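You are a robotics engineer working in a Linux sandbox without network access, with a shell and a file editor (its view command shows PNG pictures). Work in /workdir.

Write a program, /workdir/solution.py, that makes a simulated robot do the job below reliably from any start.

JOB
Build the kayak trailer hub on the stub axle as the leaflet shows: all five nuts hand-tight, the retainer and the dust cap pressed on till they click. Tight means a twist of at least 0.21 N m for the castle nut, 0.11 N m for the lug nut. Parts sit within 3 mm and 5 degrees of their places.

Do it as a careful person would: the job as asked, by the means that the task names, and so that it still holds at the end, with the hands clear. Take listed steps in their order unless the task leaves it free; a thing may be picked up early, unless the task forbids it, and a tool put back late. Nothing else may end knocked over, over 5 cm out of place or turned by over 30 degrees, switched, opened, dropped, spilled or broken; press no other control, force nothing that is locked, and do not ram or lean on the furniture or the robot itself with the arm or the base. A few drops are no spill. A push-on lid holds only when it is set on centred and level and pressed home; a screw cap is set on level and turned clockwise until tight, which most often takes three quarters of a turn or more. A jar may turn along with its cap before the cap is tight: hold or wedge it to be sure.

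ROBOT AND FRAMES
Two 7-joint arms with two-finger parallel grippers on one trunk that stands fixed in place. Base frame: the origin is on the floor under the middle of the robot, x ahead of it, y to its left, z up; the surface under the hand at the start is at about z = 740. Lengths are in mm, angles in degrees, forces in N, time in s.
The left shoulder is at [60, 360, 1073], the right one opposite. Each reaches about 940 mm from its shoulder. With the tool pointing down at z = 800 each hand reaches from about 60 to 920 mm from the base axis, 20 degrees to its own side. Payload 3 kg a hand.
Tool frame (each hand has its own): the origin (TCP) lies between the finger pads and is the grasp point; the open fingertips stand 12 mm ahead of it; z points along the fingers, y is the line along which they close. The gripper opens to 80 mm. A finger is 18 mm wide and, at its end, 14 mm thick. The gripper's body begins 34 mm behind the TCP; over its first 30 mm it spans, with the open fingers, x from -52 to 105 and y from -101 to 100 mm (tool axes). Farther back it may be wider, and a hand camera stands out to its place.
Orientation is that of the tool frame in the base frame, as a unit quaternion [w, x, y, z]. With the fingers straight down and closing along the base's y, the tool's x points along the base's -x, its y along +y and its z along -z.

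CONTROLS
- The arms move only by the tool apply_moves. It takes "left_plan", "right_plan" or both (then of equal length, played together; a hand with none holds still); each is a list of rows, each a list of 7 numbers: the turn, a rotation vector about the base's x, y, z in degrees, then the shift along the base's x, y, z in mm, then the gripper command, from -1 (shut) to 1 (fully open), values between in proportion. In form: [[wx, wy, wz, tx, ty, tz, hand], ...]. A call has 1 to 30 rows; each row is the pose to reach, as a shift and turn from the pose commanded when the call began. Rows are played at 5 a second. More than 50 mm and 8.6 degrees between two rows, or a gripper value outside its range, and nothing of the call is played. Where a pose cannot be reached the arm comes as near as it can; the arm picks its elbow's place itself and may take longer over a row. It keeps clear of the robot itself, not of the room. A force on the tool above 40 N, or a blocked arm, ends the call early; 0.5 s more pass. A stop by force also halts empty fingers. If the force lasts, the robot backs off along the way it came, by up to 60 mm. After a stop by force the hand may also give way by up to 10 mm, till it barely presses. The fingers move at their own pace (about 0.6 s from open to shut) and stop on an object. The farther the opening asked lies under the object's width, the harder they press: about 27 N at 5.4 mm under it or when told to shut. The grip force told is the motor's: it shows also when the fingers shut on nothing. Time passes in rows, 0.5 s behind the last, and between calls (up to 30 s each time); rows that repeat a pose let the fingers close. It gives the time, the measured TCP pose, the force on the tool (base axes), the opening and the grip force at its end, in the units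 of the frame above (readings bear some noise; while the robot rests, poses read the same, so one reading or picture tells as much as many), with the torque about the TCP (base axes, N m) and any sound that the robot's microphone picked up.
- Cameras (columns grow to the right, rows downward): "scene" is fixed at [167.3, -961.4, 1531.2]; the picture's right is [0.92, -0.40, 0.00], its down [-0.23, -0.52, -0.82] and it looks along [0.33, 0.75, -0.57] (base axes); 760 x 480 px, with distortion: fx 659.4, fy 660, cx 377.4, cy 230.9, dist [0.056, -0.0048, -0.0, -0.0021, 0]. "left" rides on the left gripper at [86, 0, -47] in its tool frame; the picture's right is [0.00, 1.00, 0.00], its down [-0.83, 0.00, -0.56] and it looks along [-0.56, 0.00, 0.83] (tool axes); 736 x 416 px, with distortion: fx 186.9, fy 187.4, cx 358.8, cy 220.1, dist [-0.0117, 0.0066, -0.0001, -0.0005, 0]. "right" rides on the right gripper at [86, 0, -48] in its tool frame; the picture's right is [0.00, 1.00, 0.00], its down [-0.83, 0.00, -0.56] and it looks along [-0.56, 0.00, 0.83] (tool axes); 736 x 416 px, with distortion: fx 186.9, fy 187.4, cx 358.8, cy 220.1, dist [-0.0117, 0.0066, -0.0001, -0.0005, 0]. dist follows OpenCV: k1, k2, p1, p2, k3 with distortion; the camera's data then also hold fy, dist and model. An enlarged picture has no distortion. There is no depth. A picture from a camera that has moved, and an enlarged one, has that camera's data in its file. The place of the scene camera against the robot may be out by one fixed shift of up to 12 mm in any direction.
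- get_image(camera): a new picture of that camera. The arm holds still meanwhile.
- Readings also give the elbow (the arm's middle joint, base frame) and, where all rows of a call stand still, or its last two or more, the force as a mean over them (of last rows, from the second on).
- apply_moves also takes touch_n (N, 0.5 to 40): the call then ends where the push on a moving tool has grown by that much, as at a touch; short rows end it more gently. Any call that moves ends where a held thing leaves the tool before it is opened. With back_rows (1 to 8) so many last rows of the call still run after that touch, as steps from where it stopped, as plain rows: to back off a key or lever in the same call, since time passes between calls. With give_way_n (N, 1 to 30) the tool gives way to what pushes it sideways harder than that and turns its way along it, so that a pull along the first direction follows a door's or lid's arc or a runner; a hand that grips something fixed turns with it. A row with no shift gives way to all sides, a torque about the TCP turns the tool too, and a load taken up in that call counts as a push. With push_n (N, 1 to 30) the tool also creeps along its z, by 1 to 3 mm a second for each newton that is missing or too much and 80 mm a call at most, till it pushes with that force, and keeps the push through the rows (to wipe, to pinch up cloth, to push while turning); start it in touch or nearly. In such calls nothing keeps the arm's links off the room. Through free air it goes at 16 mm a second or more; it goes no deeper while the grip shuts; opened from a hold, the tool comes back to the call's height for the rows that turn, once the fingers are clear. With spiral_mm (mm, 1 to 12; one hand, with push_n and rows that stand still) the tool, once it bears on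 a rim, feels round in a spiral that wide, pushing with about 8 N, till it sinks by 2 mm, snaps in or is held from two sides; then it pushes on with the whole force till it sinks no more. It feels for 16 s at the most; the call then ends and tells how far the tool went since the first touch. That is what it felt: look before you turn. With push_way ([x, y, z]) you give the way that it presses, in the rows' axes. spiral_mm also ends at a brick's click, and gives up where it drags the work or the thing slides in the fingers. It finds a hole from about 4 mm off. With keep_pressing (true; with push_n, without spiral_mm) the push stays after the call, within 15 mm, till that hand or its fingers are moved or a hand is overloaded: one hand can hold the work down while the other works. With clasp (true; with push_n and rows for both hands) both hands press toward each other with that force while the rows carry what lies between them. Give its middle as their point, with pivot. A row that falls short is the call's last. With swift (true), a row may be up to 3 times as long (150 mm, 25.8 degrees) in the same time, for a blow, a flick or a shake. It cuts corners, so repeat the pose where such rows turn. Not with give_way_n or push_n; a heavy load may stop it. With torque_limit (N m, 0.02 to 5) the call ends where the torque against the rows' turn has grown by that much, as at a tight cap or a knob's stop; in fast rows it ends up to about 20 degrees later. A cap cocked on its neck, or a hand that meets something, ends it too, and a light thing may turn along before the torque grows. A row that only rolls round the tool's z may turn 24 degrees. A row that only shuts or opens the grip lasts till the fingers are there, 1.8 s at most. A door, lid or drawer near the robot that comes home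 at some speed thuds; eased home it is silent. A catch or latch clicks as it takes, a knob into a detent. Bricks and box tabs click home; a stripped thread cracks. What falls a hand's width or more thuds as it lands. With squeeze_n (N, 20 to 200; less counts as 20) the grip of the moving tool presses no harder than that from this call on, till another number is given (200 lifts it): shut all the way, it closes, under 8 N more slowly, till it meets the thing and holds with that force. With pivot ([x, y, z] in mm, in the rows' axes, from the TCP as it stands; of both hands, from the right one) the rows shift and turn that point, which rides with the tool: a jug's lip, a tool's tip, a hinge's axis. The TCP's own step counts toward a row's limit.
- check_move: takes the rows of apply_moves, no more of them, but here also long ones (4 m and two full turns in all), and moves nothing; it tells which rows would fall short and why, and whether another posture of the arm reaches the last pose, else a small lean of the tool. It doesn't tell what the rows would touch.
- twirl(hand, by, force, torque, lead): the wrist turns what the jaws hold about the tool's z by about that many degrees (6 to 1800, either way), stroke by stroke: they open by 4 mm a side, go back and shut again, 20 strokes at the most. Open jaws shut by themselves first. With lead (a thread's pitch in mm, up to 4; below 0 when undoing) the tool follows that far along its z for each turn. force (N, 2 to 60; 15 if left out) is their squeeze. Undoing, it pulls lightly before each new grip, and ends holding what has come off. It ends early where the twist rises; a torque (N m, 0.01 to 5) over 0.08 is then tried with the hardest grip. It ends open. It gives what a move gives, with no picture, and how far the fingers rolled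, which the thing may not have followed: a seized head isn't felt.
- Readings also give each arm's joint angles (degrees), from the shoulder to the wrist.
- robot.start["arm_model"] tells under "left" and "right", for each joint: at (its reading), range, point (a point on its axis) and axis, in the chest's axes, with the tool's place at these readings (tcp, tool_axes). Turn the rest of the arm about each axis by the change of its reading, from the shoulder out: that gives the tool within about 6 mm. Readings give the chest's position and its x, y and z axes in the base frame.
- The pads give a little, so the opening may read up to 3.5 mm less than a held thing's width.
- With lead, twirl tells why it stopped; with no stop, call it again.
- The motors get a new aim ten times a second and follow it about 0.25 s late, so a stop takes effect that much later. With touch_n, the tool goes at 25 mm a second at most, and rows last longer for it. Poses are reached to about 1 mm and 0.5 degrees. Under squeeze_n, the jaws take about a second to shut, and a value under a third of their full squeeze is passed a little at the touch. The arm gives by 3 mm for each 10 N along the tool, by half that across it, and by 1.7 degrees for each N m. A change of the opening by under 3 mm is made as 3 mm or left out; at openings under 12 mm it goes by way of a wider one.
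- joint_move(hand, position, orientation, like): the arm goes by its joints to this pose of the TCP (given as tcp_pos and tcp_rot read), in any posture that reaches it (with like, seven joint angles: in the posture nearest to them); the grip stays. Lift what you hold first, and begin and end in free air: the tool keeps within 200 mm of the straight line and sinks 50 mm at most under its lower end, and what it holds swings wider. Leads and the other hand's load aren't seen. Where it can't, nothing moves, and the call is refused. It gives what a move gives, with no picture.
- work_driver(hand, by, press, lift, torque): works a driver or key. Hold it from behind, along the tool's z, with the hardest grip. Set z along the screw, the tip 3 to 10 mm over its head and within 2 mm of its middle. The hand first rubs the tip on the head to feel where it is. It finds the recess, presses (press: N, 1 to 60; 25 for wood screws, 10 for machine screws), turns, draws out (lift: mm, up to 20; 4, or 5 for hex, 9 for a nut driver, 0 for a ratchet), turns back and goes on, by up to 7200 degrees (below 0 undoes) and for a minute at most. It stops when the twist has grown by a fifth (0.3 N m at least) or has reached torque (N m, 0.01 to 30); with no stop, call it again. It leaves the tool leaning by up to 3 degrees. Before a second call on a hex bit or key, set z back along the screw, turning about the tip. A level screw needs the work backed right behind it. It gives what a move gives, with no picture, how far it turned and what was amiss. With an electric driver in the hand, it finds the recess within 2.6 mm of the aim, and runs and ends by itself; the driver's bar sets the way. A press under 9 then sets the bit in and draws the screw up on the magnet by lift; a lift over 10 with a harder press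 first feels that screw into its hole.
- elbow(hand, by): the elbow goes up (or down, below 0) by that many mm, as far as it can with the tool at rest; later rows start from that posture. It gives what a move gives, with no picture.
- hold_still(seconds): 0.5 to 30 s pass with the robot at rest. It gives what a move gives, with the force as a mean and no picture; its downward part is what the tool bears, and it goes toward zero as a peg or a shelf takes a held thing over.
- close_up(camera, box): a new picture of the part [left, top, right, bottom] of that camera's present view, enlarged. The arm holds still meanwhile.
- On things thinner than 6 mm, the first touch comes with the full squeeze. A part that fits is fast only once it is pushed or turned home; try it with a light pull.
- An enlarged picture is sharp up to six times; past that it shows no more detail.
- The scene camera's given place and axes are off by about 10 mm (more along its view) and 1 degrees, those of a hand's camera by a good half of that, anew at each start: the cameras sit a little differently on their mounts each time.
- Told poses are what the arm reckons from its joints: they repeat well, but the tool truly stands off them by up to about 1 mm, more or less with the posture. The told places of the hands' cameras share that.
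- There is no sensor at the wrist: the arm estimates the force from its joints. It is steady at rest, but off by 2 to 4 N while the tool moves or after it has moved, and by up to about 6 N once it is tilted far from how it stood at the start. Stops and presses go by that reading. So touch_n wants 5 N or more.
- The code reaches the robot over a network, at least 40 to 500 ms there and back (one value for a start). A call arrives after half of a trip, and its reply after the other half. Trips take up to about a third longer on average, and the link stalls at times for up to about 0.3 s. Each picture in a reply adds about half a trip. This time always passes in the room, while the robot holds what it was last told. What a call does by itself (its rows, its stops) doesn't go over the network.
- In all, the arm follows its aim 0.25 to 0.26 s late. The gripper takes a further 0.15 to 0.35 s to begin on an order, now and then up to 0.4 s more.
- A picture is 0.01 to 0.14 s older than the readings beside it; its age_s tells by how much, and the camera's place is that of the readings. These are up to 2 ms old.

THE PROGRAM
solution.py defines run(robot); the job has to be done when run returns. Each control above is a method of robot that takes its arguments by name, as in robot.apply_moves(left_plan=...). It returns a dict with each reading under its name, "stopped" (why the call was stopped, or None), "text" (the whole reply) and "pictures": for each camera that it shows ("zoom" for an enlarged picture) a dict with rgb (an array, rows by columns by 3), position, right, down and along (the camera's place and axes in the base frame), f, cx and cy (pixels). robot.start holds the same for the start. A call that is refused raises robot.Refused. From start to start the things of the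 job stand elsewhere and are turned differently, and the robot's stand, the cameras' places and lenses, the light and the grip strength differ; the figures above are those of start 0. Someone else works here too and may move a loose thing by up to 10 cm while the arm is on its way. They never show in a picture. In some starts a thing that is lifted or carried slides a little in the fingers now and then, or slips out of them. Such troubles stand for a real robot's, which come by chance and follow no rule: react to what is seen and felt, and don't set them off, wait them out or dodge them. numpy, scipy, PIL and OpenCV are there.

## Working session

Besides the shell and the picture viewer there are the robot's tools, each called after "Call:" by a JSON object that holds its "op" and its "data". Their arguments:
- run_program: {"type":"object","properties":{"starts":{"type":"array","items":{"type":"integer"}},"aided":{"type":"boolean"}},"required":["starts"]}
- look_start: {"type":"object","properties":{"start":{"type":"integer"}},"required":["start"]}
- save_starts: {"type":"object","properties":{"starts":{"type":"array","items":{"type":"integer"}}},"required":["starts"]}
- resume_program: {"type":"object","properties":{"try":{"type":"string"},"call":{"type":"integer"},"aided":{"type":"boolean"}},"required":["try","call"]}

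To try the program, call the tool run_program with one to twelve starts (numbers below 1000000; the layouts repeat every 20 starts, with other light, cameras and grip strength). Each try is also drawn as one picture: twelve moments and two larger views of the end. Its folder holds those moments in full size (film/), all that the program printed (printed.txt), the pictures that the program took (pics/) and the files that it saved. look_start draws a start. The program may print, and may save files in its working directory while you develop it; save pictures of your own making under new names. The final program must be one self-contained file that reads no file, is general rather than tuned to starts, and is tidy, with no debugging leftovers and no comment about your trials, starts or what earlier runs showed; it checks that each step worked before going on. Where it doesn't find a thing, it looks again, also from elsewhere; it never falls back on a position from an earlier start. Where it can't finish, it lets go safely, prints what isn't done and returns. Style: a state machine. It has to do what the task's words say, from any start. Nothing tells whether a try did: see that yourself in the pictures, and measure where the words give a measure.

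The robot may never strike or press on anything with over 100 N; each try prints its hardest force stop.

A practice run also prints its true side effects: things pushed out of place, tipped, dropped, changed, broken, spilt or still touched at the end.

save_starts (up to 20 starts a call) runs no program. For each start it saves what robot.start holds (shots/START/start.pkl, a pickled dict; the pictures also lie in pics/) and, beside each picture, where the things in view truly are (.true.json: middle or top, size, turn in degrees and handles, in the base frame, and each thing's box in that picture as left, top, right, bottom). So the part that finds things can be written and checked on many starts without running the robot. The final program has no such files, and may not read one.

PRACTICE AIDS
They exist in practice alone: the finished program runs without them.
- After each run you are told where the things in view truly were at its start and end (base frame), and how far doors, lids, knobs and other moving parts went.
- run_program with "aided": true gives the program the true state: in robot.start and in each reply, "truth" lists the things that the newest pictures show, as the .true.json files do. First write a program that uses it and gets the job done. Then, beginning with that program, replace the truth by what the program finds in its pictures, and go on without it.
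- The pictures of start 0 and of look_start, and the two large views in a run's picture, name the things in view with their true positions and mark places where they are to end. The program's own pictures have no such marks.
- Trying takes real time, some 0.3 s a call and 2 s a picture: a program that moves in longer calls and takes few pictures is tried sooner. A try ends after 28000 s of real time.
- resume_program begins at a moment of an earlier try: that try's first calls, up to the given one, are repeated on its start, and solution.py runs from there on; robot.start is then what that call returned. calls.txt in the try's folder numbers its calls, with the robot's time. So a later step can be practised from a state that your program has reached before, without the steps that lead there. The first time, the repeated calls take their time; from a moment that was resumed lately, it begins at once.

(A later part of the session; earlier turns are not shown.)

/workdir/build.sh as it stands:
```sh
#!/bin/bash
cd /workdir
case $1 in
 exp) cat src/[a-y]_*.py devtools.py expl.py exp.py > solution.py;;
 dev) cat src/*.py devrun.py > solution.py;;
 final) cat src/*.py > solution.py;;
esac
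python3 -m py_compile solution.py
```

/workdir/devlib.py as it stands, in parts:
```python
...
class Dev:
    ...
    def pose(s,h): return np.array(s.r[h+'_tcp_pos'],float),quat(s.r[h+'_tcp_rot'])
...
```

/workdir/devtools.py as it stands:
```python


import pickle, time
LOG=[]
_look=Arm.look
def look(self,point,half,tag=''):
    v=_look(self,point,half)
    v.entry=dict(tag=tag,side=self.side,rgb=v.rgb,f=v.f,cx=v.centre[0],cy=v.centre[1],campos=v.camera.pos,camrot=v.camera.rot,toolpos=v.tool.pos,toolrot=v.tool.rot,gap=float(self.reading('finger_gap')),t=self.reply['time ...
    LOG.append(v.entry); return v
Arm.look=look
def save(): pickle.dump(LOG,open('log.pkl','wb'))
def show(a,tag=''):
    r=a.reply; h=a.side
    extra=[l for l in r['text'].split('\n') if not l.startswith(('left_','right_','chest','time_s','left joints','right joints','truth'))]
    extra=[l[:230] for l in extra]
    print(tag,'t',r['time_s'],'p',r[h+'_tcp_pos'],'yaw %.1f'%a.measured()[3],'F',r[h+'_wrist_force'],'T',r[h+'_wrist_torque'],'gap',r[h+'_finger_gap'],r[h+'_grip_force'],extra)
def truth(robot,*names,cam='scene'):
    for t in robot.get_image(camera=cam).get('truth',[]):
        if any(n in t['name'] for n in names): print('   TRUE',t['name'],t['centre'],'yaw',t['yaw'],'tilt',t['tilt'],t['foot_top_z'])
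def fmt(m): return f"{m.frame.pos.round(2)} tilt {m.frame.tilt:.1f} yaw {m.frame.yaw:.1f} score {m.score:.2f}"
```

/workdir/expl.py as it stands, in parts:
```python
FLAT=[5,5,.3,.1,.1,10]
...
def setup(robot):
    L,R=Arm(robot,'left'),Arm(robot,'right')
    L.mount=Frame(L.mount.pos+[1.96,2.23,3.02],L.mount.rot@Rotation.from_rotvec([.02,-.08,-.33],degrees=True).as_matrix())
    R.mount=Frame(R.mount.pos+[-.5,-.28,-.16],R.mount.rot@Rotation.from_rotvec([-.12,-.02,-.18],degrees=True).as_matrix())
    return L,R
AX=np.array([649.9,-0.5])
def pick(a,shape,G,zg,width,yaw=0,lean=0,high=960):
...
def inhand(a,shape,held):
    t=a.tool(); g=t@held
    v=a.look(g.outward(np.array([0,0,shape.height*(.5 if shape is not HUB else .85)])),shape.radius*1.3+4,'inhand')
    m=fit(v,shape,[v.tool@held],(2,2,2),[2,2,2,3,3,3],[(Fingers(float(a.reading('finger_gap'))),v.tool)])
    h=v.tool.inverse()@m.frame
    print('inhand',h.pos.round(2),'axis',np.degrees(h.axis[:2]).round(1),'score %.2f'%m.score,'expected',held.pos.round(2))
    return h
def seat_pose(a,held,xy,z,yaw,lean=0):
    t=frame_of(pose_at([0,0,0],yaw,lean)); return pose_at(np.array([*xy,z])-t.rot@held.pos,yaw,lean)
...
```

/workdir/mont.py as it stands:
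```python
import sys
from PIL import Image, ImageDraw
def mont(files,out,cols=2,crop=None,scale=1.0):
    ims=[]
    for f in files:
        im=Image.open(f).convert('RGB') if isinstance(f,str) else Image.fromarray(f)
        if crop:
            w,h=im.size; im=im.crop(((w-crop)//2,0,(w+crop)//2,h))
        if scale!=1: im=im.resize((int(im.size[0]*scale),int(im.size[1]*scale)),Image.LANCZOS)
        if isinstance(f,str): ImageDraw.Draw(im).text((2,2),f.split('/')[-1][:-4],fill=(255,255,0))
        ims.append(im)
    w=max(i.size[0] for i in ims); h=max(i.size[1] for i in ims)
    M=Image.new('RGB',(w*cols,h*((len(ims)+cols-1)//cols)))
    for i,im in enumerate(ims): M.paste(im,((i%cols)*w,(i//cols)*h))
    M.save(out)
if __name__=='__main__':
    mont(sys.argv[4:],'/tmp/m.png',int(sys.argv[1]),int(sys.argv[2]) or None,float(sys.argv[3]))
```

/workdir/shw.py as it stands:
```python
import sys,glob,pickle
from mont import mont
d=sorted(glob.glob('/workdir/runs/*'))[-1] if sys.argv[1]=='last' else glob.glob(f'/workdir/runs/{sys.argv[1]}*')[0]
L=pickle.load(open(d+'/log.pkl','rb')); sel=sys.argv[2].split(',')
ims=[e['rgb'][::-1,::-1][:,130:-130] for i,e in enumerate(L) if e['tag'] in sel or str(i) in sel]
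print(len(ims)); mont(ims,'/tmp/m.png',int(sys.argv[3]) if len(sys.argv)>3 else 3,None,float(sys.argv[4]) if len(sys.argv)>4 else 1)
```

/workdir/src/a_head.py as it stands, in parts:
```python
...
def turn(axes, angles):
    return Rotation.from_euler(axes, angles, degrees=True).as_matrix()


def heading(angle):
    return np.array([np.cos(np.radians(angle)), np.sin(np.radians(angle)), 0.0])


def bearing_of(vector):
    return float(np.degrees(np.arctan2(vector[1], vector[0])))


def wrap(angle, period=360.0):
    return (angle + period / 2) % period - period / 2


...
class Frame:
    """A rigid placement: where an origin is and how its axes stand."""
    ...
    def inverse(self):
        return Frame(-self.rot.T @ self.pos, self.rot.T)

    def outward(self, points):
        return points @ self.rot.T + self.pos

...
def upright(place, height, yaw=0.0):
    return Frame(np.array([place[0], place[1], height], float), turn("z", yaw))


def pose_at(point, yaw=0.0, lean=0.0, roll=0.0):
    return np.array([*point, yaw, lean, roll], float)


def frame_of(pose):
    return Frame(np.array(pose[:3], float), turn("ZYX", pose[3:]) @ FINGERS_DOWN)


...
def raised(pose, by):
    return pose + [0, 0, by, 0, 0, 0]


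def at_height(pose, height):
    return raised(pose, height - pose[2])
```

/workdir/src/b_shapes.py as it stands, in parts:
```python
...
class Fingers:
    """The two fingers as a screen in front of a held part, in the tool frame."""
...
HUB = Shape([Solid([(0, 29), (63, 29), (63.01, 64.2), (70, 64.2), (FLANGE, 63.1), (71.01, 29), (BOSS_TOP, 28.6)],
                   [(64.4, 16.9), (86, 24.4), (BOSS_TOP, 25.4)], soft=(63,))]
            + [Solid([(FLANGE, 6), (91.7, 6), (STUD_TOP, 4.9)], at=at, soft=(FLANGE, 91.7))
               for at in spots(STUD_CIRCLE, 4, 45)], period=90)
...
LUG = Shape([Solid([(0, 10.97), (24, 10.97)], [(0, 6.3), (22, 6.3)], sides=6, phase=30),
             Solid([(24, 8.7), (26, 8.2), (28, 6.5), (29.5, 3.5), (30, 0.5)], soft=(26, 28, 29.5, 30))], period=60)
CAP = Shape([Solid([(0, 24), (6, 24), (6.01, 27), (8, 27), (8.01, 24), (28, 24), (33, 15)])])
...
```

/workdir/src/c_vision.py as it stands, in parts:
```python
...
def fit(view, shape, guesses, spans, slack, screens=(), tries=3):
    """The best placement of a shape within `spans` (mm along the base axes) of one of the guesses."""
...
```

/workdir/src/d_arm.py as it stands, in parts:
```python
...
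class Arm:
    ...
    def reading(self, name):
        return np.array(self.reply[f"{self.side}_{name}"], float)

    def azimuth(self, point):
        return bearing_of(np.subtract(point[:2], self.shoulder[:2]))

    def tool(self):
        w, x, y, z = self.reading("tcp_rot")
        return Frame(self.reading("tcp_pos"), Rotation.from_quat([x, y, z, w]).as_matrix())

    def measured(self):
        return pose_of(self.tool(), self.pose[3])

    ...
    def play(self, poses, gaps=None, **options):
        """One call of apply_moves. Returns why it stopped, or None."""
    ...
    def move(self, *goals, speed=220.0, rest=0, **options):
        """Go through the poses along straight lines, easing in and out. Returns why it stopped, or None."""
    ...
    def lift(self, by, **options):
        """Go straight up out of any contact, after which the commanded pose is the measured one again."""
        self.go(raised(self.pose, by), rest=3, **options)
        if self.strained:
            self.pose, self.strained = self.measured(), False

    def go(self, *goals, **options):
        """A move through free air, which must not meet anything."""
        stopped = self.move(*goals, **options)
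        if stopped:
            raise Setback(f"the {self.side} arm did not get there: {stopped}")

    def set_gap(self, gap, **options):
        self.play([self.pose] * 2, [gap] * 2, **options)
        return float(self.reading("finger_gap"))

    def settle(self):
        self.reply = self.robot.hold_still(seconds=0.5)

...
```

Call:
{"op": "resume_program", "data": {"try": "016_start0", "call": 187, "aided": true}}

```text
start 0: the program ran to its end; ended at 396 s after 44 calls; force stops 0; side effects: none; picture: runs/017_start0/film.png
truly, at the start (base frame, mm): grease seal middle [546.0, 26.0, 744.0], turned 7.0 degrees; taper bearing middle [715.0, 290.0, 748.0], turned 172.0 degrees; taper bearing middle [516.0, -139.0, 747.0], turned -81.0 degrees; alloy wheel hub middle [727.0, 133.0, 786.0], turned -176.0 degrees; spindle washer middle [788.0, -14.0, 760.0], turned -75.0 degrees; castle nut middle [607.0, -116.0, 749.0], turned 156.0 degrees; blue nut retainer middle [568.0, -327.0, 746.0], turned -53.0 degrees; lug nut middle [545.0, 162.0, 749.0], turned -27.0 degrees; lug nut middle [650.0, 409.0, 749.0], turned -144.0 degrees; lug nut middle [566.0, -250.0, 749.0], turned 76.0 degrees; lug nut middle [645.0, -245.0, 749.0], turned -25.0 degrees; dust cap middle [461.0, 14.0, 756.0], turned 127.0 degrees
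truly, at the end (base frame, mm): taper bearing middle [650.0, 0.0, 845.0], turned -88.0 degrees; alloy wheel hub middle [650.0, 0.0, 817.0], turned -180.0 degrees; spindle washer middle [788.0, -14.0, 760.0], turned -75.0 degrees; castle nut middle [650.0, 0.0, 863.0], turned 156.0 degrees; blue nut retainer middle [650.0, 0.0, 868.0], turned -53.0 degrees; lug nut middle [545.0, 162.0, 749.0], turned -27.0 degrees; lug nut middle [650.0, 409.0, 749.0], turned -144.0 degrees; lug nut middle [566.0, -250.0, 749.0], turned 76.0 degrees; lug nut middle [645.0, -245.0, 749.0], turned -25.0 degrees; dust cap middle [651.0, 0.0, 870.0], turned 127.0 degrees; washer stand middle [788.0, -14.0, 752.0], turned -75.0 degrees; leaflet middle [946.0, 18.0, 873.0], turned -90.0 degrees
 -0.05] gap 71.8 0.1 []
shut t 373.6 p [460.4, 13.4, 764.8] yaw 19.8 F [0.8, -0.6, -0.7] T [-0.06, 0.28, -0.05] gap 48.6 26.8 []
lifted t 375.5 p [460.5, 13.4, 804.9] yaw 19.8 F [-0.3, 0.2, -0.9] T [-0.07, 0.16, -0.2] gap 48.6 27.1 []
inhand [ 0.54  0.28 23.78] axis [ 0.8 -0.2] score 0.36 expected [ 0.14 -0.12 24.75]
above t 379.7 p [650.0, -0.6, 914.9] yaw 19.8 F [0.5, 0.3, -0.5] T [-0.03, 0.22, 0.1] gap 48.3 27.4 []
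stopped in row 4 (right hand): the force on the tool changed by as much as was asked; the commanded pose now lies on the row's line, as far along as the tool got
lowered t 382.2 p [650.3, -0.0, 878.4] yaw 19.8 F [0.6, 0.6, -0.1] T [-0.08, 0.3, -0.04] gap 48.3 27.2 ["stopped in row 4 (right hand): the force on the tool changed by as much as was asked; the commanded pose now lies on the row's line, as far along as the tool got"]
   TRUE dust cap [651.0, 0.0, 870.0] yaw 127.0 tilt 0 [854.0, 887.0]
None
push 2 t 383.5 p [650.3, 0.2, 878.4] yaw 19.8 F [-1.0, -0.4, 4.6] T [-0.13, 0.25, 0.0] gap 48.3 26.9 []
   TRUE dust cap [651.0, 0.0, 870.0] yaw 127.0 tilt 0 [854.0, 887.0]
None
push 4 t 384.8 p [650.3, 0.2, 878.3] yaw 19.8 F [0.6, 1.1, 7.5] T [-0.12, 0.31, 0.04] gap 48.3 26.9 []
   TRUE dust cap [651.0, 0.0, 870.0] yaw 127.0 tilt 0 [854.0, 887.0]
None
push 6 t 386.0 p [650.3, 0.2, 878.3] yaw 19.8 F [-0.3, 0.2, 11.4] T [-0.12, 0.34, -0.03] gap 48.3 26.8 []
   TRUE dust cap [651.0, 0.0, 870.0] yaw 127.0 tilt 0 [854.0, 887.0]
None
push 8 t 387.2 p [650.1, 0.2, 877.9] yaw 19.8 F [1.1, -0.8, 13.9] T [-0.06, 0.28, -0.03] gap 48.3 27.0 []
   TRUE dust cap [651.0, 0.0, 870.0] yaw 127.0 tilt 0 [853.0, 886.0]
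None
push 10 t 388.6 p [650.3, 0.2, 878.0] yaw 19.8 F [0.7, -1.4, 16.7] T [-0.11, 0.3, -0.02] gap 48.3 27.0 []
   TRUE dust cap [651.0, 0.0, 870.0] yaw 127.0 tilt 0 [853.0, 886.0]
None
push 12 t 389.8 p [650.3, 0.1, 877.7] yaw 19.9 F [1.7, 0.0, 19.7] T [-0.08, 0.25, 0.01] gap 48.3 27.0 []
   TRUE dust cap [651.0, 0.0, 870.0] yaw 127.0 tilt 0 [853.0, 886.0]
None
push 14 t 391.0 p [650.3, 0.1, 876.6] yaw 19.9 F [1.6, -0.1, 22.1] T [-0.14, 0.34, 0.04] gap 48.6 27.3 []
   TRUE dust cap [651.0, 0.0, 869.0] yaw 127.0 tilt 0 [853.0, 886.0]
eased t 392.3 p [650.3, 0.1, 876.9] yaw 19.8 F [0.2, 0.7, 0.5] T [-0.1, 0.25, -0.06] gap 48.6 26.6 []
   TRUE taper bearing [650.0, 0.0, 845.0] yaw -88.0 tilt 180 [838.0, 853.0]
   TRUE alloy wheel hub [650.0, 0.0, 817.0] yaw -180.0 tilt 0 [771.0, 864.0]
   TRUE dust cap [651.0, 0.0, 870.0] yaw 127.0 tilt 0 [853.0, 886.0]
```

```bash
cd /workdir; python3 shw.py last re,cap0,cap 3 1;  tail -2 runs/017*/calls.txt
```

```text
6
230 395.4 s get_image
231 395.5 s close_up
```

View /tmp/m.png

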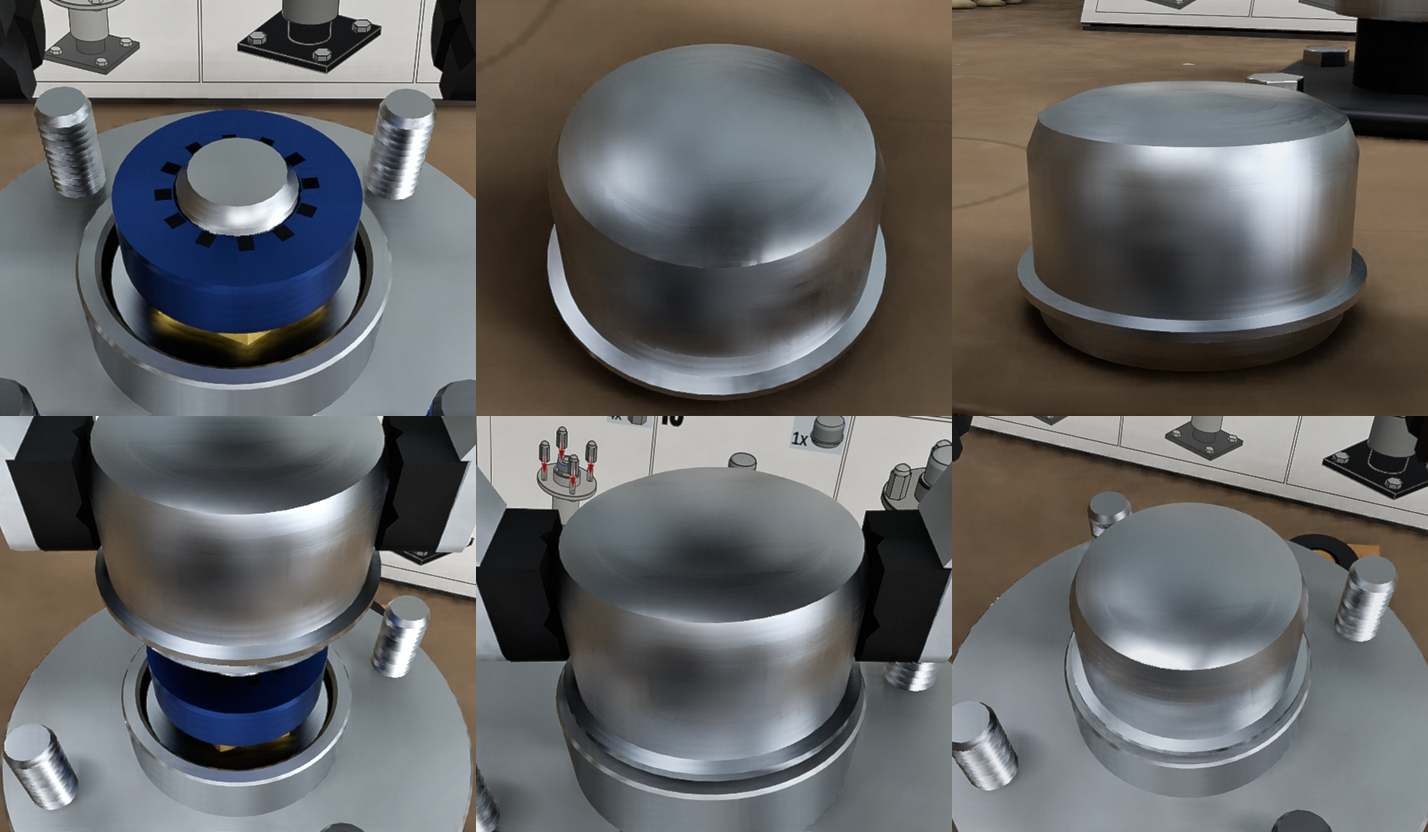

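```bash
cd /workdir
cat > exp.py <<'EOF'
def run(robot):
    try: body(robot)
    finally: save()
def lying(xy,yaw): return Frame(np.array([*xy,749.5])-15*heading(yaw),turn('ZY',[yaw,90]))
def body(robot):
    L,R=setup(robot)
    a=R; xy=np.array([650.3,-0.2]); a.gap=70
    a.set_gap(0); a.go(pose_at([*xy,910],20),rest=2)
    print(a.move(pose_at([*xy,885],20),touch_n=6,rest=2)); show(a,'lowered')
    p=a.pose.copy(); inward=-heading(a.azimuth(p))
    for d in (8,11,14,16,18,20,22):
        q=raised(p,-d); q[:3]+=inward*d*0.2
        print(a.play([q]*3)); show(a,'push %d'%d)
        if 'heard' in a.reply['text'] or a.reading('wrist_force')[2]>33: break
    a.lift(80); truth(robot,'cap',cam='right'); a.look([*AX,870],45,'cap')
    c=np.array([645,-245.]); yaw=-25
    a.set_gap(40); a.go(pose_at([*c,960],yaw,0),pose_at([*c,830],yaw,50),rest=3); show(a,'tilted'); print(a.reading('joint angles'),a.reading('elbow'))
    m=fit(a.look([*c,750],28,'lug'),LUG,[lying(c,yaw+k) for k in (-6,0,6)],(5,5,0),FLAT); print(fmt(m))
    yaw=bearing_of(m.frame.axis); g=m.frame.outward(np.array([0,0,25.])); g[2]=757
    a.go(pose_at(g+[0,0,25],yaw,50)); print(a.move(pose_at(g,yaw,50),touch_n=7,rest=2)); show(a,'down')
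    t=a.tool(); a.set_gap(0); show(a,'shut'); h=t.inverse()@m.frame
    a.go(raised(a.pose,50),speed=80,rest=3); show(a,'lifted'); h=inhand(a,LUG,h); truth(robot,'lug',cam='right')
    p=pose_at([0,0,0],yaw,-33); f=frame_of(p)@h; print('tilt',f.tilt)
    low=f.outward(np.array([[11*np.cos(k),11*np.sin(k),0] for k in np.arange(0,6.3,.3)]))[:,2].min()
    p[:3]=[620,-330,740-low+0.7]
    a.go(raised(p,60),raised(p,12),rest=2); show(a,'turned'); print(a.reading('joint angles'),a.reading('elbow'))
    print(a.move(p,touch_n=6,rest=2)); show(a,'set'); a.look(frame_of(p).outward(h.pos),30,'lug')
    a.set_gap(40); a.lift(60); truth(robot,'lug',cam='right')
EOF
./build.sh exp
```

```text
(no output)
```

Call:
{"op": "resume_program", "data": {"try": "017_start0", "call": 231, "aided": true}}

```text
start 0: the program ran to its end; ended at 430 s after 29 calls; force stops 0; side effects: none; picture: runs/018_start0/film.png
truly, at the start (base frame, mm): grease seal middle [546.0, 26.0, 744.0], turned 7.0 degrees; taper bearing middle [715.0, 290.0, 748.0], turned 172.0 degrees; taper bearing middle [516.0, -139.0, 747.0], turned -81.0 degrees; alloy wheel hub middle [727.0, 133.0, 786.0], turned -176.0 degrees; spindle washer middle [788.0, -14.0, 760.0], turned -75.0 degrees; castle nut middle [607.0, -116.0, 749.0], turned 156.0 degrees; blue nut retainer middle [568.0, -327.0, 746.0], turned -53.0 degrees; lug nut middle [545.0, 162.0, 749.0], turned -27.0 degrees; lug nut middle [650.0, 409.0, 749.0], turned -144.0 degrees; lug nut middle [566.0, -250.0, 749.0], turned 76.0 degrees; lug nut middle [645.0, -245.0, 749.0], turned -25.0 degrees; dust cap middle [461.0, 14.0, 756.0], turned 127.0 degrees
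truly, at the end (base frame, mm): alloy wheel hub middle [650.0, 0.0, 817.0], turned -180.0 degrees; spindle washer middle [788.0, -14.0, 760.0], turned -75.0 degrees; lug nut middle [545.0, 162.0, 749.0], turned -27.0 degrees; lug nut middle [650.0, 409.0, 749.0], turned -144.0 degrees; lug nut middle [566.0, -250.0, 749.0], turned 76.0 degrees; lug nut middle [624.0, -331.0, 755.0], turned 157.0 degrees; dust cap middle [650.0, 0.0, 868.0], turned 127.0 degrees; washer stand middle [788.0, -14.0, 752.0], turned -75.0 degrees
topped in row 1 (right hand): the force on the tool changed by as much as was asked; the commanded pose now lies on the row's line, as far along as the tool got
lowered t 402.1 p [649.6, -0.1, 898.3] yaw 19.8 F [-0.6, -0.1, -0.2] T [-0.03, 0.09, -0.11] gap 0.0 17.3 ["stopped in row 1 (right hand): the force on the tool changed by as much as was asked; the commanded pose now lies on the row's line, as far along as the tool got"]
None
push 8 t 403.3 p [649.5, -0.1, 898.0] yaw 19.8 F [0.3, -0.8, 14.2] T [-0.09, 0.16, -0.11] gap 0.0 16.6 []
None
push 11 t 404.4 p [649.5, -0.0, 897.9] yaw 19.8 F [-0.7, -2.0, 20.2] T [-0.15, 0.24, -0.09] gap 0.0 17.5 []
None
push 14 t 405.6 p [649.2, -0.1, 897.8] yaw 19.8 F [-1.0, -1.3, 25.4] T [-0.15, 0.13, -0.08] gap 0.0 17.2 []
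None
push 16 t 406.8 p [649.2, -0.1, 897.3] yaw 19.8 F [-0.4, -1.0, 27.9] T [-0.25, 0.27, -0.06] gap 0.0 17.3 ['heard: snap']
   TRUE dust cap [650.0, 0.0, 868.0] yaw 127.0 tilt 0 [852.0, 885.0]
tilted t 414.4 p [644.9, -244.8, 830.4] yaw -25.0 F [2.3, 0.8, 0.8] T [-0.25, -0.1, -0.1] gap 39.9 0.0 []
[ 146.8  -77.4 -117.1   69.2  -28.2  102.    51.1] [ 365.  -471.9 1105.9]
[ 631.52 -238.36  749.8 ] tilt 90.0 yaw -110.7 score 0.63
None
down t 417.6 p [653.8, -248.8, 756.9] yaw -25.0 F [2.0, 1.5, 0.7] T [-0.38, -0.05, 0.17] gap 39.9 0.2 []
shut t 419.0 p [653.8, -248.8, 757.0] yaw -25.0 F [1.9, 1.3, 0.9] T [-0.4, -0.04, 0.19] gap 21.3 26.8 []
lifted t 421.1 p [654.0, -248.8, 807.1] yaw -25.0 F [2.7, 0.7, -0.6] T [-0.29, 0.03, -0.25] gap 21.3 27.2 []
inhand [10.35  0.19 23.51] axis [-36.8  -0.5] score 0.61 expected [10.37  0.07 23.41]
   TRUE lug nut [545.0, 162.0, 749.0] yaw -27.0 tilt 90 [740.0, 759.0]
   TRUE lug nut [650.0, 409.0, 749.0] yaw -144.0 tilt 90 [740.0, 759.0]
   TRUE lug nut [566.0, -250.0, 749.0] yaw 76.0 tilt 90 [740.0, 759.0]
   TRUE lug nut [645.0, -245.0, 799.0] yaw -21.0 tilt 90 [790.0, 809.0]
tilt 7.0392630560415315
turned t 425.6 p [619.7, -329.9, 779.4] yaw -25.0 F [0.0, -0.6, -0.3] T [0.11, 0.49, -0.01] gap 21.3 27.1 []
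[ 128.9  -48.1 -127.7  127.3 -117.    43.1  114.3] [ 279.9 -527.9 1246. ]
None
set t 427.0 p [619.8, -330.2, 767.5] yaw -25.0 F [0.1, -1.4, -0.2] T [0.22, 0.38, 0.04] gap 21.3 27.0 []
   TRUE lug nut [545.0, 162.0, 749.0] yaw -27.0 tilt 90 [740.0, 759.0]
   TRUE lug nut [650.0, 409.0, 749.0] yaw -144.0 tilt 90 [740.0, 759.0]
   TRUE lug nut [566.0, -250.0, 749.0] yaw 76.0 tilt 90 [740.0, 759.0]
   TRUE lug nut [624.0, -331.0, 755.0] yaw 157.0 tilt 0 [740.0, 770.0]
```

```bash
cd /workdir
tail -1 runs/018*/calls.txt; cat > exp.py <<'EOF'
def run(robot):
    try: body(robot)
    finally: save()
def J(a): print('   J',a.reading('joint angles'),a.reading('elbow'))
def body(robot):
    L,R=setup(robot)
    a=R; a.gap=40; a.pose[3]=wrap(a.pose[3]); print(a.pose)
    a.go(pose_at([624,-331,960],-25),rest=1); J(a)
    a.reply=robot.elbow(hand='right',by=300); show(a,'elbow'); J(a)
    a.reply=robot.joint_move(hand='right',position=[624,-331,960],orientation=[0,0,1,0],like=[0,20,0,100,0,60,0]); show(a,'jm'); J(a); a.settle(); a.pose=a.measured(); show(a)
    h=pick(a,LUG,[upright([624,-331],740,y) for y in (0,15,30,45)],740+23,19,yaw=0); J(a)
    S=np.array([650.2,-0.2])+50.8*heading(-135)[:2]; yaw=45+30
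    p=seat_pose(a,h,S,865+5,yaw)
    a.go(at_height(a.pose,950),at_height(p,950),p,rest=3); show(a,'above'); J(a)
    v=a.look([*S,865],45,'lug'); m=fit(v,HUB,[upright(AX,770.5,0)],(2,2,1),[2,2,1,1,1,3],[(CAP,upright(AX,852)),(Fingers(19),v.tool),(LUG,v.tool@h)]); print('hub',fmt(m))
    print(a.move(raised(p,-30),touch_n=6,rest=2)); show(a,'lowered'); truth(robot,'lug',cam='right'); a.look([*S,855],30,'lug')
    for k in range(4):
        a.reply=robot.twirl(hand='right',by=60,force=20,torque=0.25,lead=1.5); a.pose=a.measured(); show(a,'twirl'); truth(robot,'lug','hub',cam='right')
EOF
sed -i "s/if any(n in t\['name'\] for n in names)/if any(n in t['name'] for n in names) and (t['name']!='lug nut' or t['tilt']!=90)/" devtools.py
./build.sh exp
```

```text
260 430.2 s get_image
```

Call:
{"op": "resume_program", "data": {"try": "018_start0", "call": 260, "aided": true}}

```text
start 0: the program ran to its end; ended at 510 s after 30 calls; force stops 0; side effects: none; picture: runs/019_start0/film.png
truly, at the start (base frame, mm): grease seal middle [546.0, 26.0, 744.0], turned 7.0 degrees; taper bearing middle [715.0, 290.0, 748.0], turned 172.0 degrees; taper bearing middle [516.0, -139.0, 747.0], turned -81.0 degrees; alloy wheel hub middle [727.0, 133.0, 786.0], turned -176.0 degrees; spindle washer middle [788.0, -14.0, 760.0], turned -75.0 degrees; castle nut middle [607.0, -116.0, 749.0], turned 156.0 degrees; blue nut retainer middle [568.0, -327.0, 746.0], turned -53.0 degrees; lug nut middle [545.0, 162.0, 749.0], turned -27.0 degrees; lug nut middle [650.0, 409.0, 749.0], turned -144.0 degrees; lug nut middle [566.0, -250.0, 749.0], turned 76.0 degrees; lug nut middle [645.0, -245.0, 749.0], turned -25.0 degrees; dust cap middle [461.0, 14.0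, 756.0], turned 127.0 degrees
truly, at the end (base frame, mm): alloy wheel hub middle [650.0, 0.0, 817.0], turned -152.0 degrees; spindle washer middle [788.0, -14.0, 760.0], turned -75.0 degrees; lug nut middle [545.0, 162.0, 749.0], turned -27.0 degrees; lug nut middle [650.0, 409.0, 749.0], turned -144.0 degrees; lug nut middle [566.0, -250.0, 749.0], turned 76.0 degrees; lug nut middle [635.0, -49.0, 866.0], turned -83.0 degrees; dust cap middle [649.0, 0.0, 870.0], turned 162.0 degrees; washer stand middle [788.0, -14.0, 752.0], turned -75.0 degrees; leaflet middle [946.0, 18.0, 873.0], turned -90.0 degrees
0.05] gap 37.2 0.1 []
shut t 450.1 p [623.5, -330.5, 762.3] yaw 7.1 F [0.3, 1.0, -0.3] T [-0.05, 0.06, 0.07] gap 18.6 26.9 []
lifted t 452.1 p [623.5, -330.5, 802.4] yaw 7.1 F [0.4, -0.3, -1.4] T [0.02, 0.23, -0.11] gap 18.6 27.6 []
inhand [-2.000e-02 -3.000e-02  2.207e+01] axis [0.2 0.1] score 0.49 expected [ 0.19 -0.27 21.99]
   J [ 3.200e+00  2.870e+01 -2.000e-01  1.234e+02  1.000e-01  2.800e+01
 -4.100e+00] [ 284.  -347.9 1310. ]
above t 457.2 p [614.5, -35.8, 891.9] yaw 74.9 F [-0.3, -0.9, -1.6] T [0.01, 0.08, -0.04] gap 18.6 26.8 []
   J [ 16.2  29.6  15.3 106.  -10.3  45.8 -38.1] [ 270.2 -275.9 1309. ]
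hub [6.5039e+02 5.5000e-01 7.7067e+02] tilt 0.1 yaw -0.0 score 0.66
stopped in row 1 (right hand): the force on the tool changed by as much as was asked; the commanded pose now lies on the row's line, as far along as the tool got
lowered t 459.1 p [614.4, -36.2, 873.4] yaw 74.9 F [-1.3, -1.1, 0.3] T [0.06, 0.03, -0.02] gap 18.6 26.9 ["stopped in row 1 (right hand): the force on the tool changed by as much as was asked; the commanded pose now lies on the row's line, as far along as the tool got"]
   TRUE lug nut [615.0, -36.0, 866.0] yaw -135.0 tilt 0 [851.0, 881.0]
twirl t 465.3 p [614.1, -36.0, 873.1] yaw 15.1 F [0.5, 0.8, 0.5] T [-0.04, 0.2, -0.01] gap 29.6 0.0 ['fingers rolled: 60.0', 'strokes: 1']
   TRUE alloy wheel hub [650.0, 0.0, 817.0] yaw -180.0 tilt 0 [771.0, 864.0]
   TRUE lug nut [615.0, -36.0, 866.0] yaw 165.0 tilt 0 [851.0, 881.0]
twirl t 490.9 p [611.3, -31.6, 876.8] yaw -59.3 F [1.2, -0.5, -1.3] T [0.09, 0.17, -0.11] gap 18.6 15.4 ['fingers rolled: 31.0', 'strokes: 2', 'stopped: it has come off its thread and is still held']
   TRUE alloy wheel hub [650.0, -1.0, 818.0] yaw -175.0 tilt 1 [770.0, 865.0]
   TRUE lug nut [616.0, -40.0, 865.0] yaw 153.0 tilt 1 [850.0, 881.0]
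twirl t 507.4 p [607.4, -29.9, 875.0] yaw -93.0 F [1.3, 0.9, -1.4] T [-0.05, 0.27, 0.01] gap 0.0 15.0 ['heard: pop, pop', 'fingers rolled: 1.0', 'strokes: 1', 'stopped: the grip shut on nothing']
   TRUE alloy wheel hub [650.0, 0.0, 817.0] yaw -152.0 tilt 0 [771.0, 864.0]
   TRUE lug nut [635.0, -49.0, 866.0] yaw -83.0 tilt 0 [851.0, 881.0]
twirl t 509.6 p [607.4, -29.9, 875.0] yaw -93.0 F [1.2, 1.2, -1.4] T [-0.07, 0.23, 0.0] gap 0.0 15.2 ['fingers rolled: 0.0', 'strokes: 0', 'stopped: the jaws are shut, and hold nothing']
   TRUE alloy wheel hub [650.0, 0.0, 817.0] yaw -152.0 tilt 0 [771.0, 864.0]
   TRUE lug nut [635.0, -49.0, 866.0] yaw -83.0 tilt 0 [851.0, 881.0]
```

```bash
cd /workdir
head -8 runs/019*/printed.txt | cut -c1-250; tail -13 runs/019*/calls.txt | head -6; cat > exp.py <<'EOF'
def run(robot):
    try: body(robot)
    finally: save()
def body(robot):
    L,R=setup(robot)
    a=R; p=a.pose.copy(); p[3:]=[75,0,0]; a.play([p]); show(a)
    for k in range(60):
        fw=[p-[0,0,.25*(i+1)/4,15*(i+1),0,0] for i in range(4)]
        s=a.play(fw+fw[-1:],torque_limit=0.25); r=a.reply
        print(k,'yaw %.1f'%a.measured()[3],r['right_tcp_pos'],r['right_wrist_force'],r['right_wrist_torque'][2],r['right_finger_gap'],(s or '')[:70],r.get('heard',''))
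        if s or k%6==5: truth(robot,'lug','hub',cam='right')
        if s: break
        p=raised(p,-.25); e=fw[-1]
        a.play([e]+[e+[0,0,0,20*(i+1),0,0] for i in range(3)]+[p,p,p],[27]*5+[0,0])
    a.settle(); show(a,'end')
EOF
./build.sh exp
```

```text
[ 6.19500000e+02 -3.29600000e+02  8.27400000e+02 -2.49947243e+01
 -3.28982537e+01 -2.13010979e-01]
   J [110.  -48.  -97.3 118.3 -53.4  66.4  62.3] [ 219.9 -558.8 1277.2]
elbow t 436.2 p [624.2, -331.3, 960.7] yaw -24.8 F [1.3, 0.5, -2.5] T [-0.07, 0.2, -0.09] gap 40.3 0.1 ['right hand out of reach, approached as far as the arm can: row 1']
   J [ 136.4  -15.7 -132.1  121.8  -15.4   48.6   38.4] [ 202.9 -411.1 1362.1]
jm t 440.7 p [623.6, -331.4, 960.0] yaw -0.1 F [1.5, -0.2, -0.9] T [0.05, 0.33, -0.06] gap 40.3 0.0 []
   J [  5.1  10.7  -2.2 122.2   0.6  47.3   2.6] [ 198.9 -351.1 1368. ]
 t 441.8 p [623.9, -331.2, 960.3] yaw -0.1 F [1.6, -0.1, -0.9] T [0.08, 0.37, -0.06] gap 40.3 0.1 []
278 457.2 s apply_moves
279 457.2 s close_up
280 459.1 s apply_moves
281 459.1 s get_image
282 459.2 s close_up
283 465.3 s twirl
```

Call:
{"op": "resume_program", "data": {"try": "019_start0", "call": 282, "aided": true}}

```text
start 0: the program ran to its end; ended at 592 s after 66 calls; force stops 0; side effects: lug nut is still touched; picture: runs/020_start0/film.png
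truly, at the start (base frame, mm): grease seal middle [546.0, 26.0, 744.0], turned 7.0 degrees; taper bearing middle [715.0, 290.0, 748.0], turned 172.0 degrees; taper bearing middle [516.0, -139.0, 747.0], turned -81.0 degrees; alloy wheel hub middle [727.0, 133.0, 786.0], turned -176.0 degrees; spindle washer middle [788.0, -14.0, 760.0], turned -75.0 degrees; castle nut middle [607.0, -116.0, 749.0], turned 156.0 degrees; blue nut retainer middle [568.0, -327.0, 746.0], turned -53.0 degrees; lug nut middle [545.0, 162.0, 749.0], turned -27.0 degrees; lug nut middle [650.0, 409.0, 749.0], turned -144.0 degrees; lug nut middle [566.0, -250.0, 749.0], turned 76.0 degrees; lug nut middle [645.0, -245.0, 749.0], turned -25.0 degrees; dust cap middle [461.0, 14.0, 756.0], turned 127.0 degrees
truly, at the end (base frame, mm): alloy wheel hub middle [650.0, 0.0, 817.0], turned 179.0 degrees; spindle washer middle [788.0, -14.0, 760.0], turned -75.0 degrees; lug nut middle [545.0, 162.0, 749.0], turned -27.0 degrees; lug nut middle [650.0, 409.0, 749.0], turned -144.0 degrees; lug nut middle [566.0, -250.0, 749.0], turned 76.0 degrees; lug nut middle [614.0, -36.0, 859.0], turned -16.0 degrees; dust cap middle [651.0, 0.0, 868.0], turned 126.0 degrees; washer stand middle [788.0, -14.0, 752.0], turned -75.0 degrees; leaflet middle [946.0, 18.0, 873.0], turned -90.0 degrees
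w 15.1 [613.9, -35.7, 872.2] [-0.2, -0.3, -0.4] -0.02 18.6  
4 yaw 15.3 [614.2, -35.9, 872.6] [0.7, 0.4, -0.4] -0.04 18.6  
5 yaw 14.9 [614.0, -36.1, 872.0] [-1.4, 0.4, -0.7] 0.03 18.6  
   TRUE alloy wheel hub [650.0, 0.0, 817.0] yaw -180.0 tilt 0 [771.0, 864.0]
   TRUE lug nut [614.0, -36.0, 865.0] yaw -135.0 tilt 0 [849.0, 880.0]
6 yaw 14.8 [614.1, -36.0, 872.4] [-0.2, 0.1, 2.5] 0.0 18.6  
7 yaw 15.3 [614.3, -36.2, 871.5] [1.2, 0.7, -0.1] -0.09 18.6  
8 yaw 15.2 [614.3, -36.2, 871.6] [0.3, 0.0, -0.4] -0.02 18.6  
9 yaw 15.2 [614.2, -35.7, 871.3] [0.8, 0.2, -0.9] -0.06 18.6  
10 yaw 15.1 [614.3, -36.1, 871.5] [-0.1, 0.6, -1.7] -0.14 18.6  
11 yaw 15.2 [614.3, -36.0, 871.1] [1.8, -0.8, -0.2] -0.08 18.6  
   TRUE alloy wheel hub [651.0, 0.0, 817.0] yaw 180.0 tilt 0 [771.0, 864.0]
   TRUE lug nut [615.0, -36.0, 863.0] yaw -135.0 tilt 0 [848.0, 878.0]
12 yaw 15.2 [614.7, -35.8, 870.8] [0.5, 0.2, -1.3] -0.13 18.6  
13 yaw 15.4 [614.2, -35.9, 870.5] [0.8, -0.4, 0.0] 0.03 18.6  
14 yaw 15.1 [614.2, -36.0, 870.5] [0.8, 0.2, -0.6] -0.14 18.6  
15 yaw 15.4 [614.6, -35.9, 869.9] [-0.5, 0.5, 0.3] -0.07 18.6  
16 yaw 15.1 [614.0, -35.9, 870.1] [0.5, -0.2, -0.5] -0.12 18.6  
17 yaw 15.1 [614.5, -36.1, 869.3] [0.5, 0.5, -0.5] 0.01 18.6  
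   TRUE alloy wheel hub [651.0, 0.0, 817.0] yaw 180.0 tilt 0 [771.0, 864.0]
   TRUE lug nut [615.0, -36.0, 862.0] yaw -135.0 tilt 0 [846.0, 877.0]
18 yaw 15.2 [614.0, -35.7, 869.3] [-0.3, 0.4, -0.6] 0.01 18.6  
19 yaw 15.3 [613.9, -36.0, 869.4] [-1.3, 0.8, -0.9] -0.25 18.6  
20 yaw 15.1 [613.9, -35.5, 869.0] [0.3, 0.0, -0.9] -0.12 18.6  
21 yaw 15.2 [613.8, -35.9, 869.0] [0.4, -0.2, -0.8] -0.17 18.6  
22 yaw 15.1 [614.5, -35.7, 868.8] [0.1, 0.7, 0.0] -0.15 18.6  
23 yaw 15.2 [614.3, -36.0, 868.7] [-0.2, 0.7, -0.2] -0.07 18.6  
   TRUE alloy wheel hub [651.0, 0.0, 817.0] yaw 180.0 tilt 0 [771.0, 864.0]
   TRUE lug nut [614.0, -36.0, 860.0] yaw -136.0 tilt 0 [845.0, 875.0]
24 yaw 15.3 [614.4, -35.8, 868.9] [0.3, 0.6, -1.6] -0.18 18.6  
25 yaw 15.2 [614.3, -35.9, 867.8] [0.4, 0.8, -0.2] -0.11 18.6  
26 yaw 15.2 [614.3, -35.8, 867.7] [-0.6, -0.5, -0.3] -0.17 18.6  
27 yaw 15.1 [614.4, -35.9, 867.7] [1.6, 0.7, -0.8] 0.08 18.6 stopped in row 5 (right hand): the torque grew by the amount asked; th 
   TRUE alloy wheel hub [650.0, 0.0, 817.0] yaw 179.0 tilt 0 [771.0, 864.0]
   TRUE lug nut [614.0, -36.0, 859.0] yaw -16.0 tilt 0 [844.0, 874.0]
end t 592.1 p [614.4, -35.9, 867.7] yaw 15.2 F [1.7, 0.3, -0.7] T [0.02, 0.29, 0.06] gap 18.6 27.1 []
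```

```bash
cd /workdir; tail -1 runs/020*/calls.txt; cat > exp.py <<'EOF'
def run(robot):
    try: body(robot)
    finally: save()
def body(robot):
    L,R=setup(robot)
    a=R; p=a.pose.copy(); p[3:]=[75,0,0]; e=a.pose.copy(); stops=0
    for k in range(24):
        a.play([e]+[e+(p-e)*(i+1)/3 for i in range(3)]+[p,p,p],[27]*5+[0,0]); t0=a.reading('wrist_torque')[2]
        fw=[p-[0,0,.25*(i+1)/6,10*(i+1),0,0] for i in range(6)]
        s=a.play(fw+fw[-1:],torque_limit=0.3); r=a.reply
        print(k,'yaw %.1f'%a.measured()[3],r['right_tcp_pos'],r['right_wrist_force'],t0,r['right_wrist_torque'][2],r['right_finger_gap'],(s or '')[:70],r.get('heard',''))
        if s or k%6==5: truth(robot,'lug',cam='right')
        e=a.pose.copy(); stops+=bool(s)
        if stops==2: break
        p=raised(p,-.25)
    for k in range(16):
        s=a.play([a.pose-[0,0,0,1.5 if k<8 else 3,0,0]]*2); r=a.reply
        print('  yaw %.1f'%a.measured()[3],r['right_wrist_force'],r['right_wrist_torque'][2],r['right_finger_gap'],(s or '')[:70],r.get('heard',''))
        if k%4==3: truth(robot,'lug',cam='right')
        if a.pose[3]<5: break
EOF
./build.sh exp
```

```text
348 592.1 s hold_still
```

Call:
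{"op": "resume_program", "data": {"try": "020_start0", "call": 348, "aided": true}}

```text
start 0: the program ran to its end; ended at 660 s after 47 calls; force stops 0; side effects: lug nut is still touched; picture: runs/021_start0/film.png
truly, at the start (base frame, mm): grease seal middle [546.0, 26.0, 744.0], turned 7.0 degrees; taper bearing middle [715.0, 290.0, 748.0], turned 172.0 degrees; taper bearing middle [516.0, -139.0, 747.0], turned -81.0 degrees; alloy wheel hub middle [727.0, 133.0, 786.0], turned -176.0 degrees; spindle washer middle [788.0, -14.0, 760.0], turned -75.0 degrees; castle nut middle [607.0, -116.0, 749.0], turned 156.0 degrees; blue nut retainer middle [568.0, -327.0, 746.0], turned -53.0 degrees; lug nut middle [545.0, 162.0, 749.0], turned -27.0 degrees; lug nut middle [650.0, 409.0, 749.0], turned -144.0 degrees; lug nut middle [566.0, -250.0, 749.0], turned 76.0 degrees; lug nut middle [645.0, -245.0, 749.0], turned -25.0 degrees; dust cap middle [461.0, 14.0, 756.0], turned 127.0 degrees
truly, at the end (base frame, mm): alloy wheel hub middle [651.0, 0.0, 817.0], turned 173.0 degrees; spindle washer middle [788.0, -14.0, 760.0], turned -75.0 degrees; lug nut middle [545.0, 162.0, 749.0], turned -27.0 degrees; lug nut middle [650.0, 409.0, 749.0], turned -144.0 degrees; lug nut middle [566.0, -250.0, 749.0], turned 76.0 degrees; lug nut middle [611.0, -32.0, 857.0], turned -142.0 degrees; dust cap middle [651.0, 0.0, 868.0], turned 120.0 degrees; washer stand middle [788.0, -14.0, 752.0], turned -75.0 degrees; leaflet middle [946.0, 18.0, 873.0], turned -90.0 degrees
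0 yaw 15.1 [614.3, -35.7, 867.9] [-0.3, 0.3, -0.4] -0.04 0.05 18.6  
1 yaw 14.9 [614.2, -35.8, 867.5] [0.2, 1.3, -0.4] -0.12 -0.1 18.6  
2 yaw 15.2 [614.5, -35.8, 867.2] [0.2, -0.8, 0.3] -0.15 0.01 18.6  
3 yaw 14.9 [614.2, -36.1, 866.6] [0.7, 1.7, -0.2] -0.06 -0.06 18.6  
4 yaw 14.9 [614.5, -36.1, 867.3] [1.5, 0.8, -0.7] -0.12 -0.07 18.6  
5 yaw 15.1 [614.4, -35.9, 866.6] [-0.1, 0.2, 0.0] -0.02 -0.05 18.6  
   TRUE lug nut [614.0, -36.0, 858.0] yaw -16.0 tilt 0 [842.0, 873.0]
6 yaw 15.1 [614.0, -35.7, 866.1] [0.4, -1.4, -0.3] -0.05 -0.07 18.6  
7 yaw 14.9 [613.5, -34.6, 866.0] [-1.4, 3.9, -0.9] 0.02 0.29 18.6  
8 yaw 69.6 [612.2, -34.5, 866.2] [-1.2, 0.3, 0.6] -0.05 -0.05 18.6 stopped in row 2 (right hand): the torque grew by the amount asked; th 
   TRUE lug nut [612.0, -33.0, 857.0] yaw -139.0 tilt 0 [842.0, 872.0]
9 yaw 67.6 [611.1, -32.8, 864.7] [0.0, 1.8, -1.6] 0.0 0.16 18.6 stopped in row 3 (right hand): the torque grew by the amount asked; th 
   TRUE lug nut [611.0, -32.0, 857.0] yaw -142.0 tilt 0 [842.0, 872.0]
  yaw 66.6 [-3.1, 2.4, -0.3] 0.26 18.6  
  yaw 65.2 [-1.2, 4.2, 0.0] 0.33 18.6  
  yaw 63.9 [-5.8, 3.5, -0.6] 0.41 18.6  
  yaw 62.4 [-4.9, 6.1, -0.2] 0.45 18.6  
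   TRUE lug nut [609.0, -29.0, 857.0] yaw -146.0 tilt 0 [842.0, 872.0]
  yaw 60.9 [-5.7, 6.1, 0.7] 0.5 19.0  
  yaw 59.5 [-7.7, 4.2, 1.2] 0.49 19.4  
  yaw 57.9 [-8.5, 3.6, 1.8] 0.49 19.4  
  yaw 56.5 [-8.6, 3.3, 1.3] 0.46 19.8  
   TRUE lug nut [609.0, -29.0, 857.0] yaw -146.0 tilt 0 [842.0, 872.0]
  yaw 53.3 [-9.7, -0.1, 1.8] 0.38 20.1  
  yaw 50.2 [-8.7, 3.5, 0.8] 0.35 20.5  
  yaw 47.0 [-8.6, 4.3, 1.0] 0.36 20.9  
  yaw 44.1 [-7.8, 4.9, 0.7] 0.29 21.3  
   TRUE lug nut [610.0, -30.0, 857.0] yaw -144.0 tilt 0 [842.0, 872.0]
  yaw 41.0 [-5.8, 4.1, 0.0] 0.29 21.3  
  yaw 37.9 [-4.9, 4.5, 0.0] 0.19 21.3  
  yaw 34.6 [-4.1, 2.8, -0.2] 0.07 21.3  
  yaw 31.9 [-2.8, 5.0, -0.5] 0.0 21.3  
   TRUE lug nut [611.0, -32.0, 857.0] yaw -142.0 tilt 0 [842.0, 872.0]
```

```bash
cd /workdir
python3 - <<'EOF'
import json,glob,pickle,numpy as np
for s in range(20):
    T={}
    for f in glob.glob(f'/workdir/shots/{s}/**/*.true.json',recursive=True):
        for t in json.load(open(f))['things']: T[(t['name'],tuple(t['centre']))]=t
    st=pickle.load(open(f'/workdir/shots/{s}/start.pkl','rb'))
    other=[(t['name'][:7],[int(c) for c in t['centre'][:2]],int(t['yaw'])) for t in T.values() if not any(k in t['name'] for k in ('seal','bearing','nut','cap','spindle','stand'))]
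    P=np.array([t['centre'] for t in T.values() if any(k in t['name'] for k in ('seal','bearing','nut','cap','spindle','hub'))])
    print(s,len(P),P[:,0].min(),P[:,0].max(),other,np.round(st['left_tcp_pos']).astype(int),np.round(st['right_tcp_pos']).astype(int))
EOF
```

```text
0 12 461.0 788.0 [('alloy w', [727, 133], -176)] [ 658  154 1160] [ 534 -254 1136]
1 12 430.0 732.0 [('alloy w', [655, 140], 77)] [ 619  285 1160] [ 492 -285 1098]
2 12 458.0 783.0 [('alloy w', [602, 434], -31)] [ 519  284 1157] [ 587 -131 1167]
3 12 337.0 643.0 [('alloy w', [495, 137], 92), ('leaflet', [825, 51], -97)] [ 517  218 1072] [ 460 -298 1142]
4 12 329.0 661.0 [('alloy w', [493, 259], -93)] [ 552  339 1122] [ 489 -192 1086]
5 12 429.0 783.0 [('alloy w', [650, 172], -135)] [ 643  160 1136] [ 485 -329 1144]
6 12 470.0 760.0 [('alloy w', [592, 363], -11)] [ 500  170 1159] [ 525 -296 1149]
7 12 420.0 782.0 [('alloy w', [695, 168], -70)] [ 540  104 1146] [ 439 -324 1119]
8 12 345.0 607.0 [('alloy w', [587, -4], 108), ('leaflet', [833, -285], -95)] [ 598  227 1105] [ 532 -334 1129]
9 12 510.0 796.0 [('alloy w', [722, 248], -66)] [ 536  119 1079] [ 474 -221 1058]
10 12 428.0 746.0 [('alloy w', [693, 312], 169)] [ 496  392 1125] [ 609  -91 1167]
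11 12 436.0 736.0 [('alloy w', [577, 262], 78), ('leaflet', [919, 52], -89)] [ 635  252 1116] [ 570 -246 1128]
12 12 413.0 764.0 [('alloy w', [687, -5], -100)] [ 538  227 1148] [ 490 -249 1145]
13 12 451.0 717.0 [('alloy w', [649, 258], -26)] [ 482  239 1147] [ 602 -105 1134]
14 12 444.0 788.0 [('alloy w', [702, 201], -3)] [ 574  353 1139] [ 596 -161 1134]
15 12 373.0 714.0 [('alloy w', [655, 60], -107)] [ 522  132 1134] [ 452 -272 1127]
16 12 420.0 722.0 [('alloy w', [692, 302], -26)] [ 531  266 1156] [ 584 -214 1146]
17 12 423.0 800.0 [('alloy w', [639, 142], 59)] [ 493  268 1099] [ 513 -266 1122]
18 12 409.0 740.0 [('alloy w', [657, -85], 76)] [ 408   43 1065] [ 438 -420 1137]
19 12 512.0 776.0 [('alloy w', [766, 466], -81)] [ 533  308 1073] [ 533 -195 1108]
```

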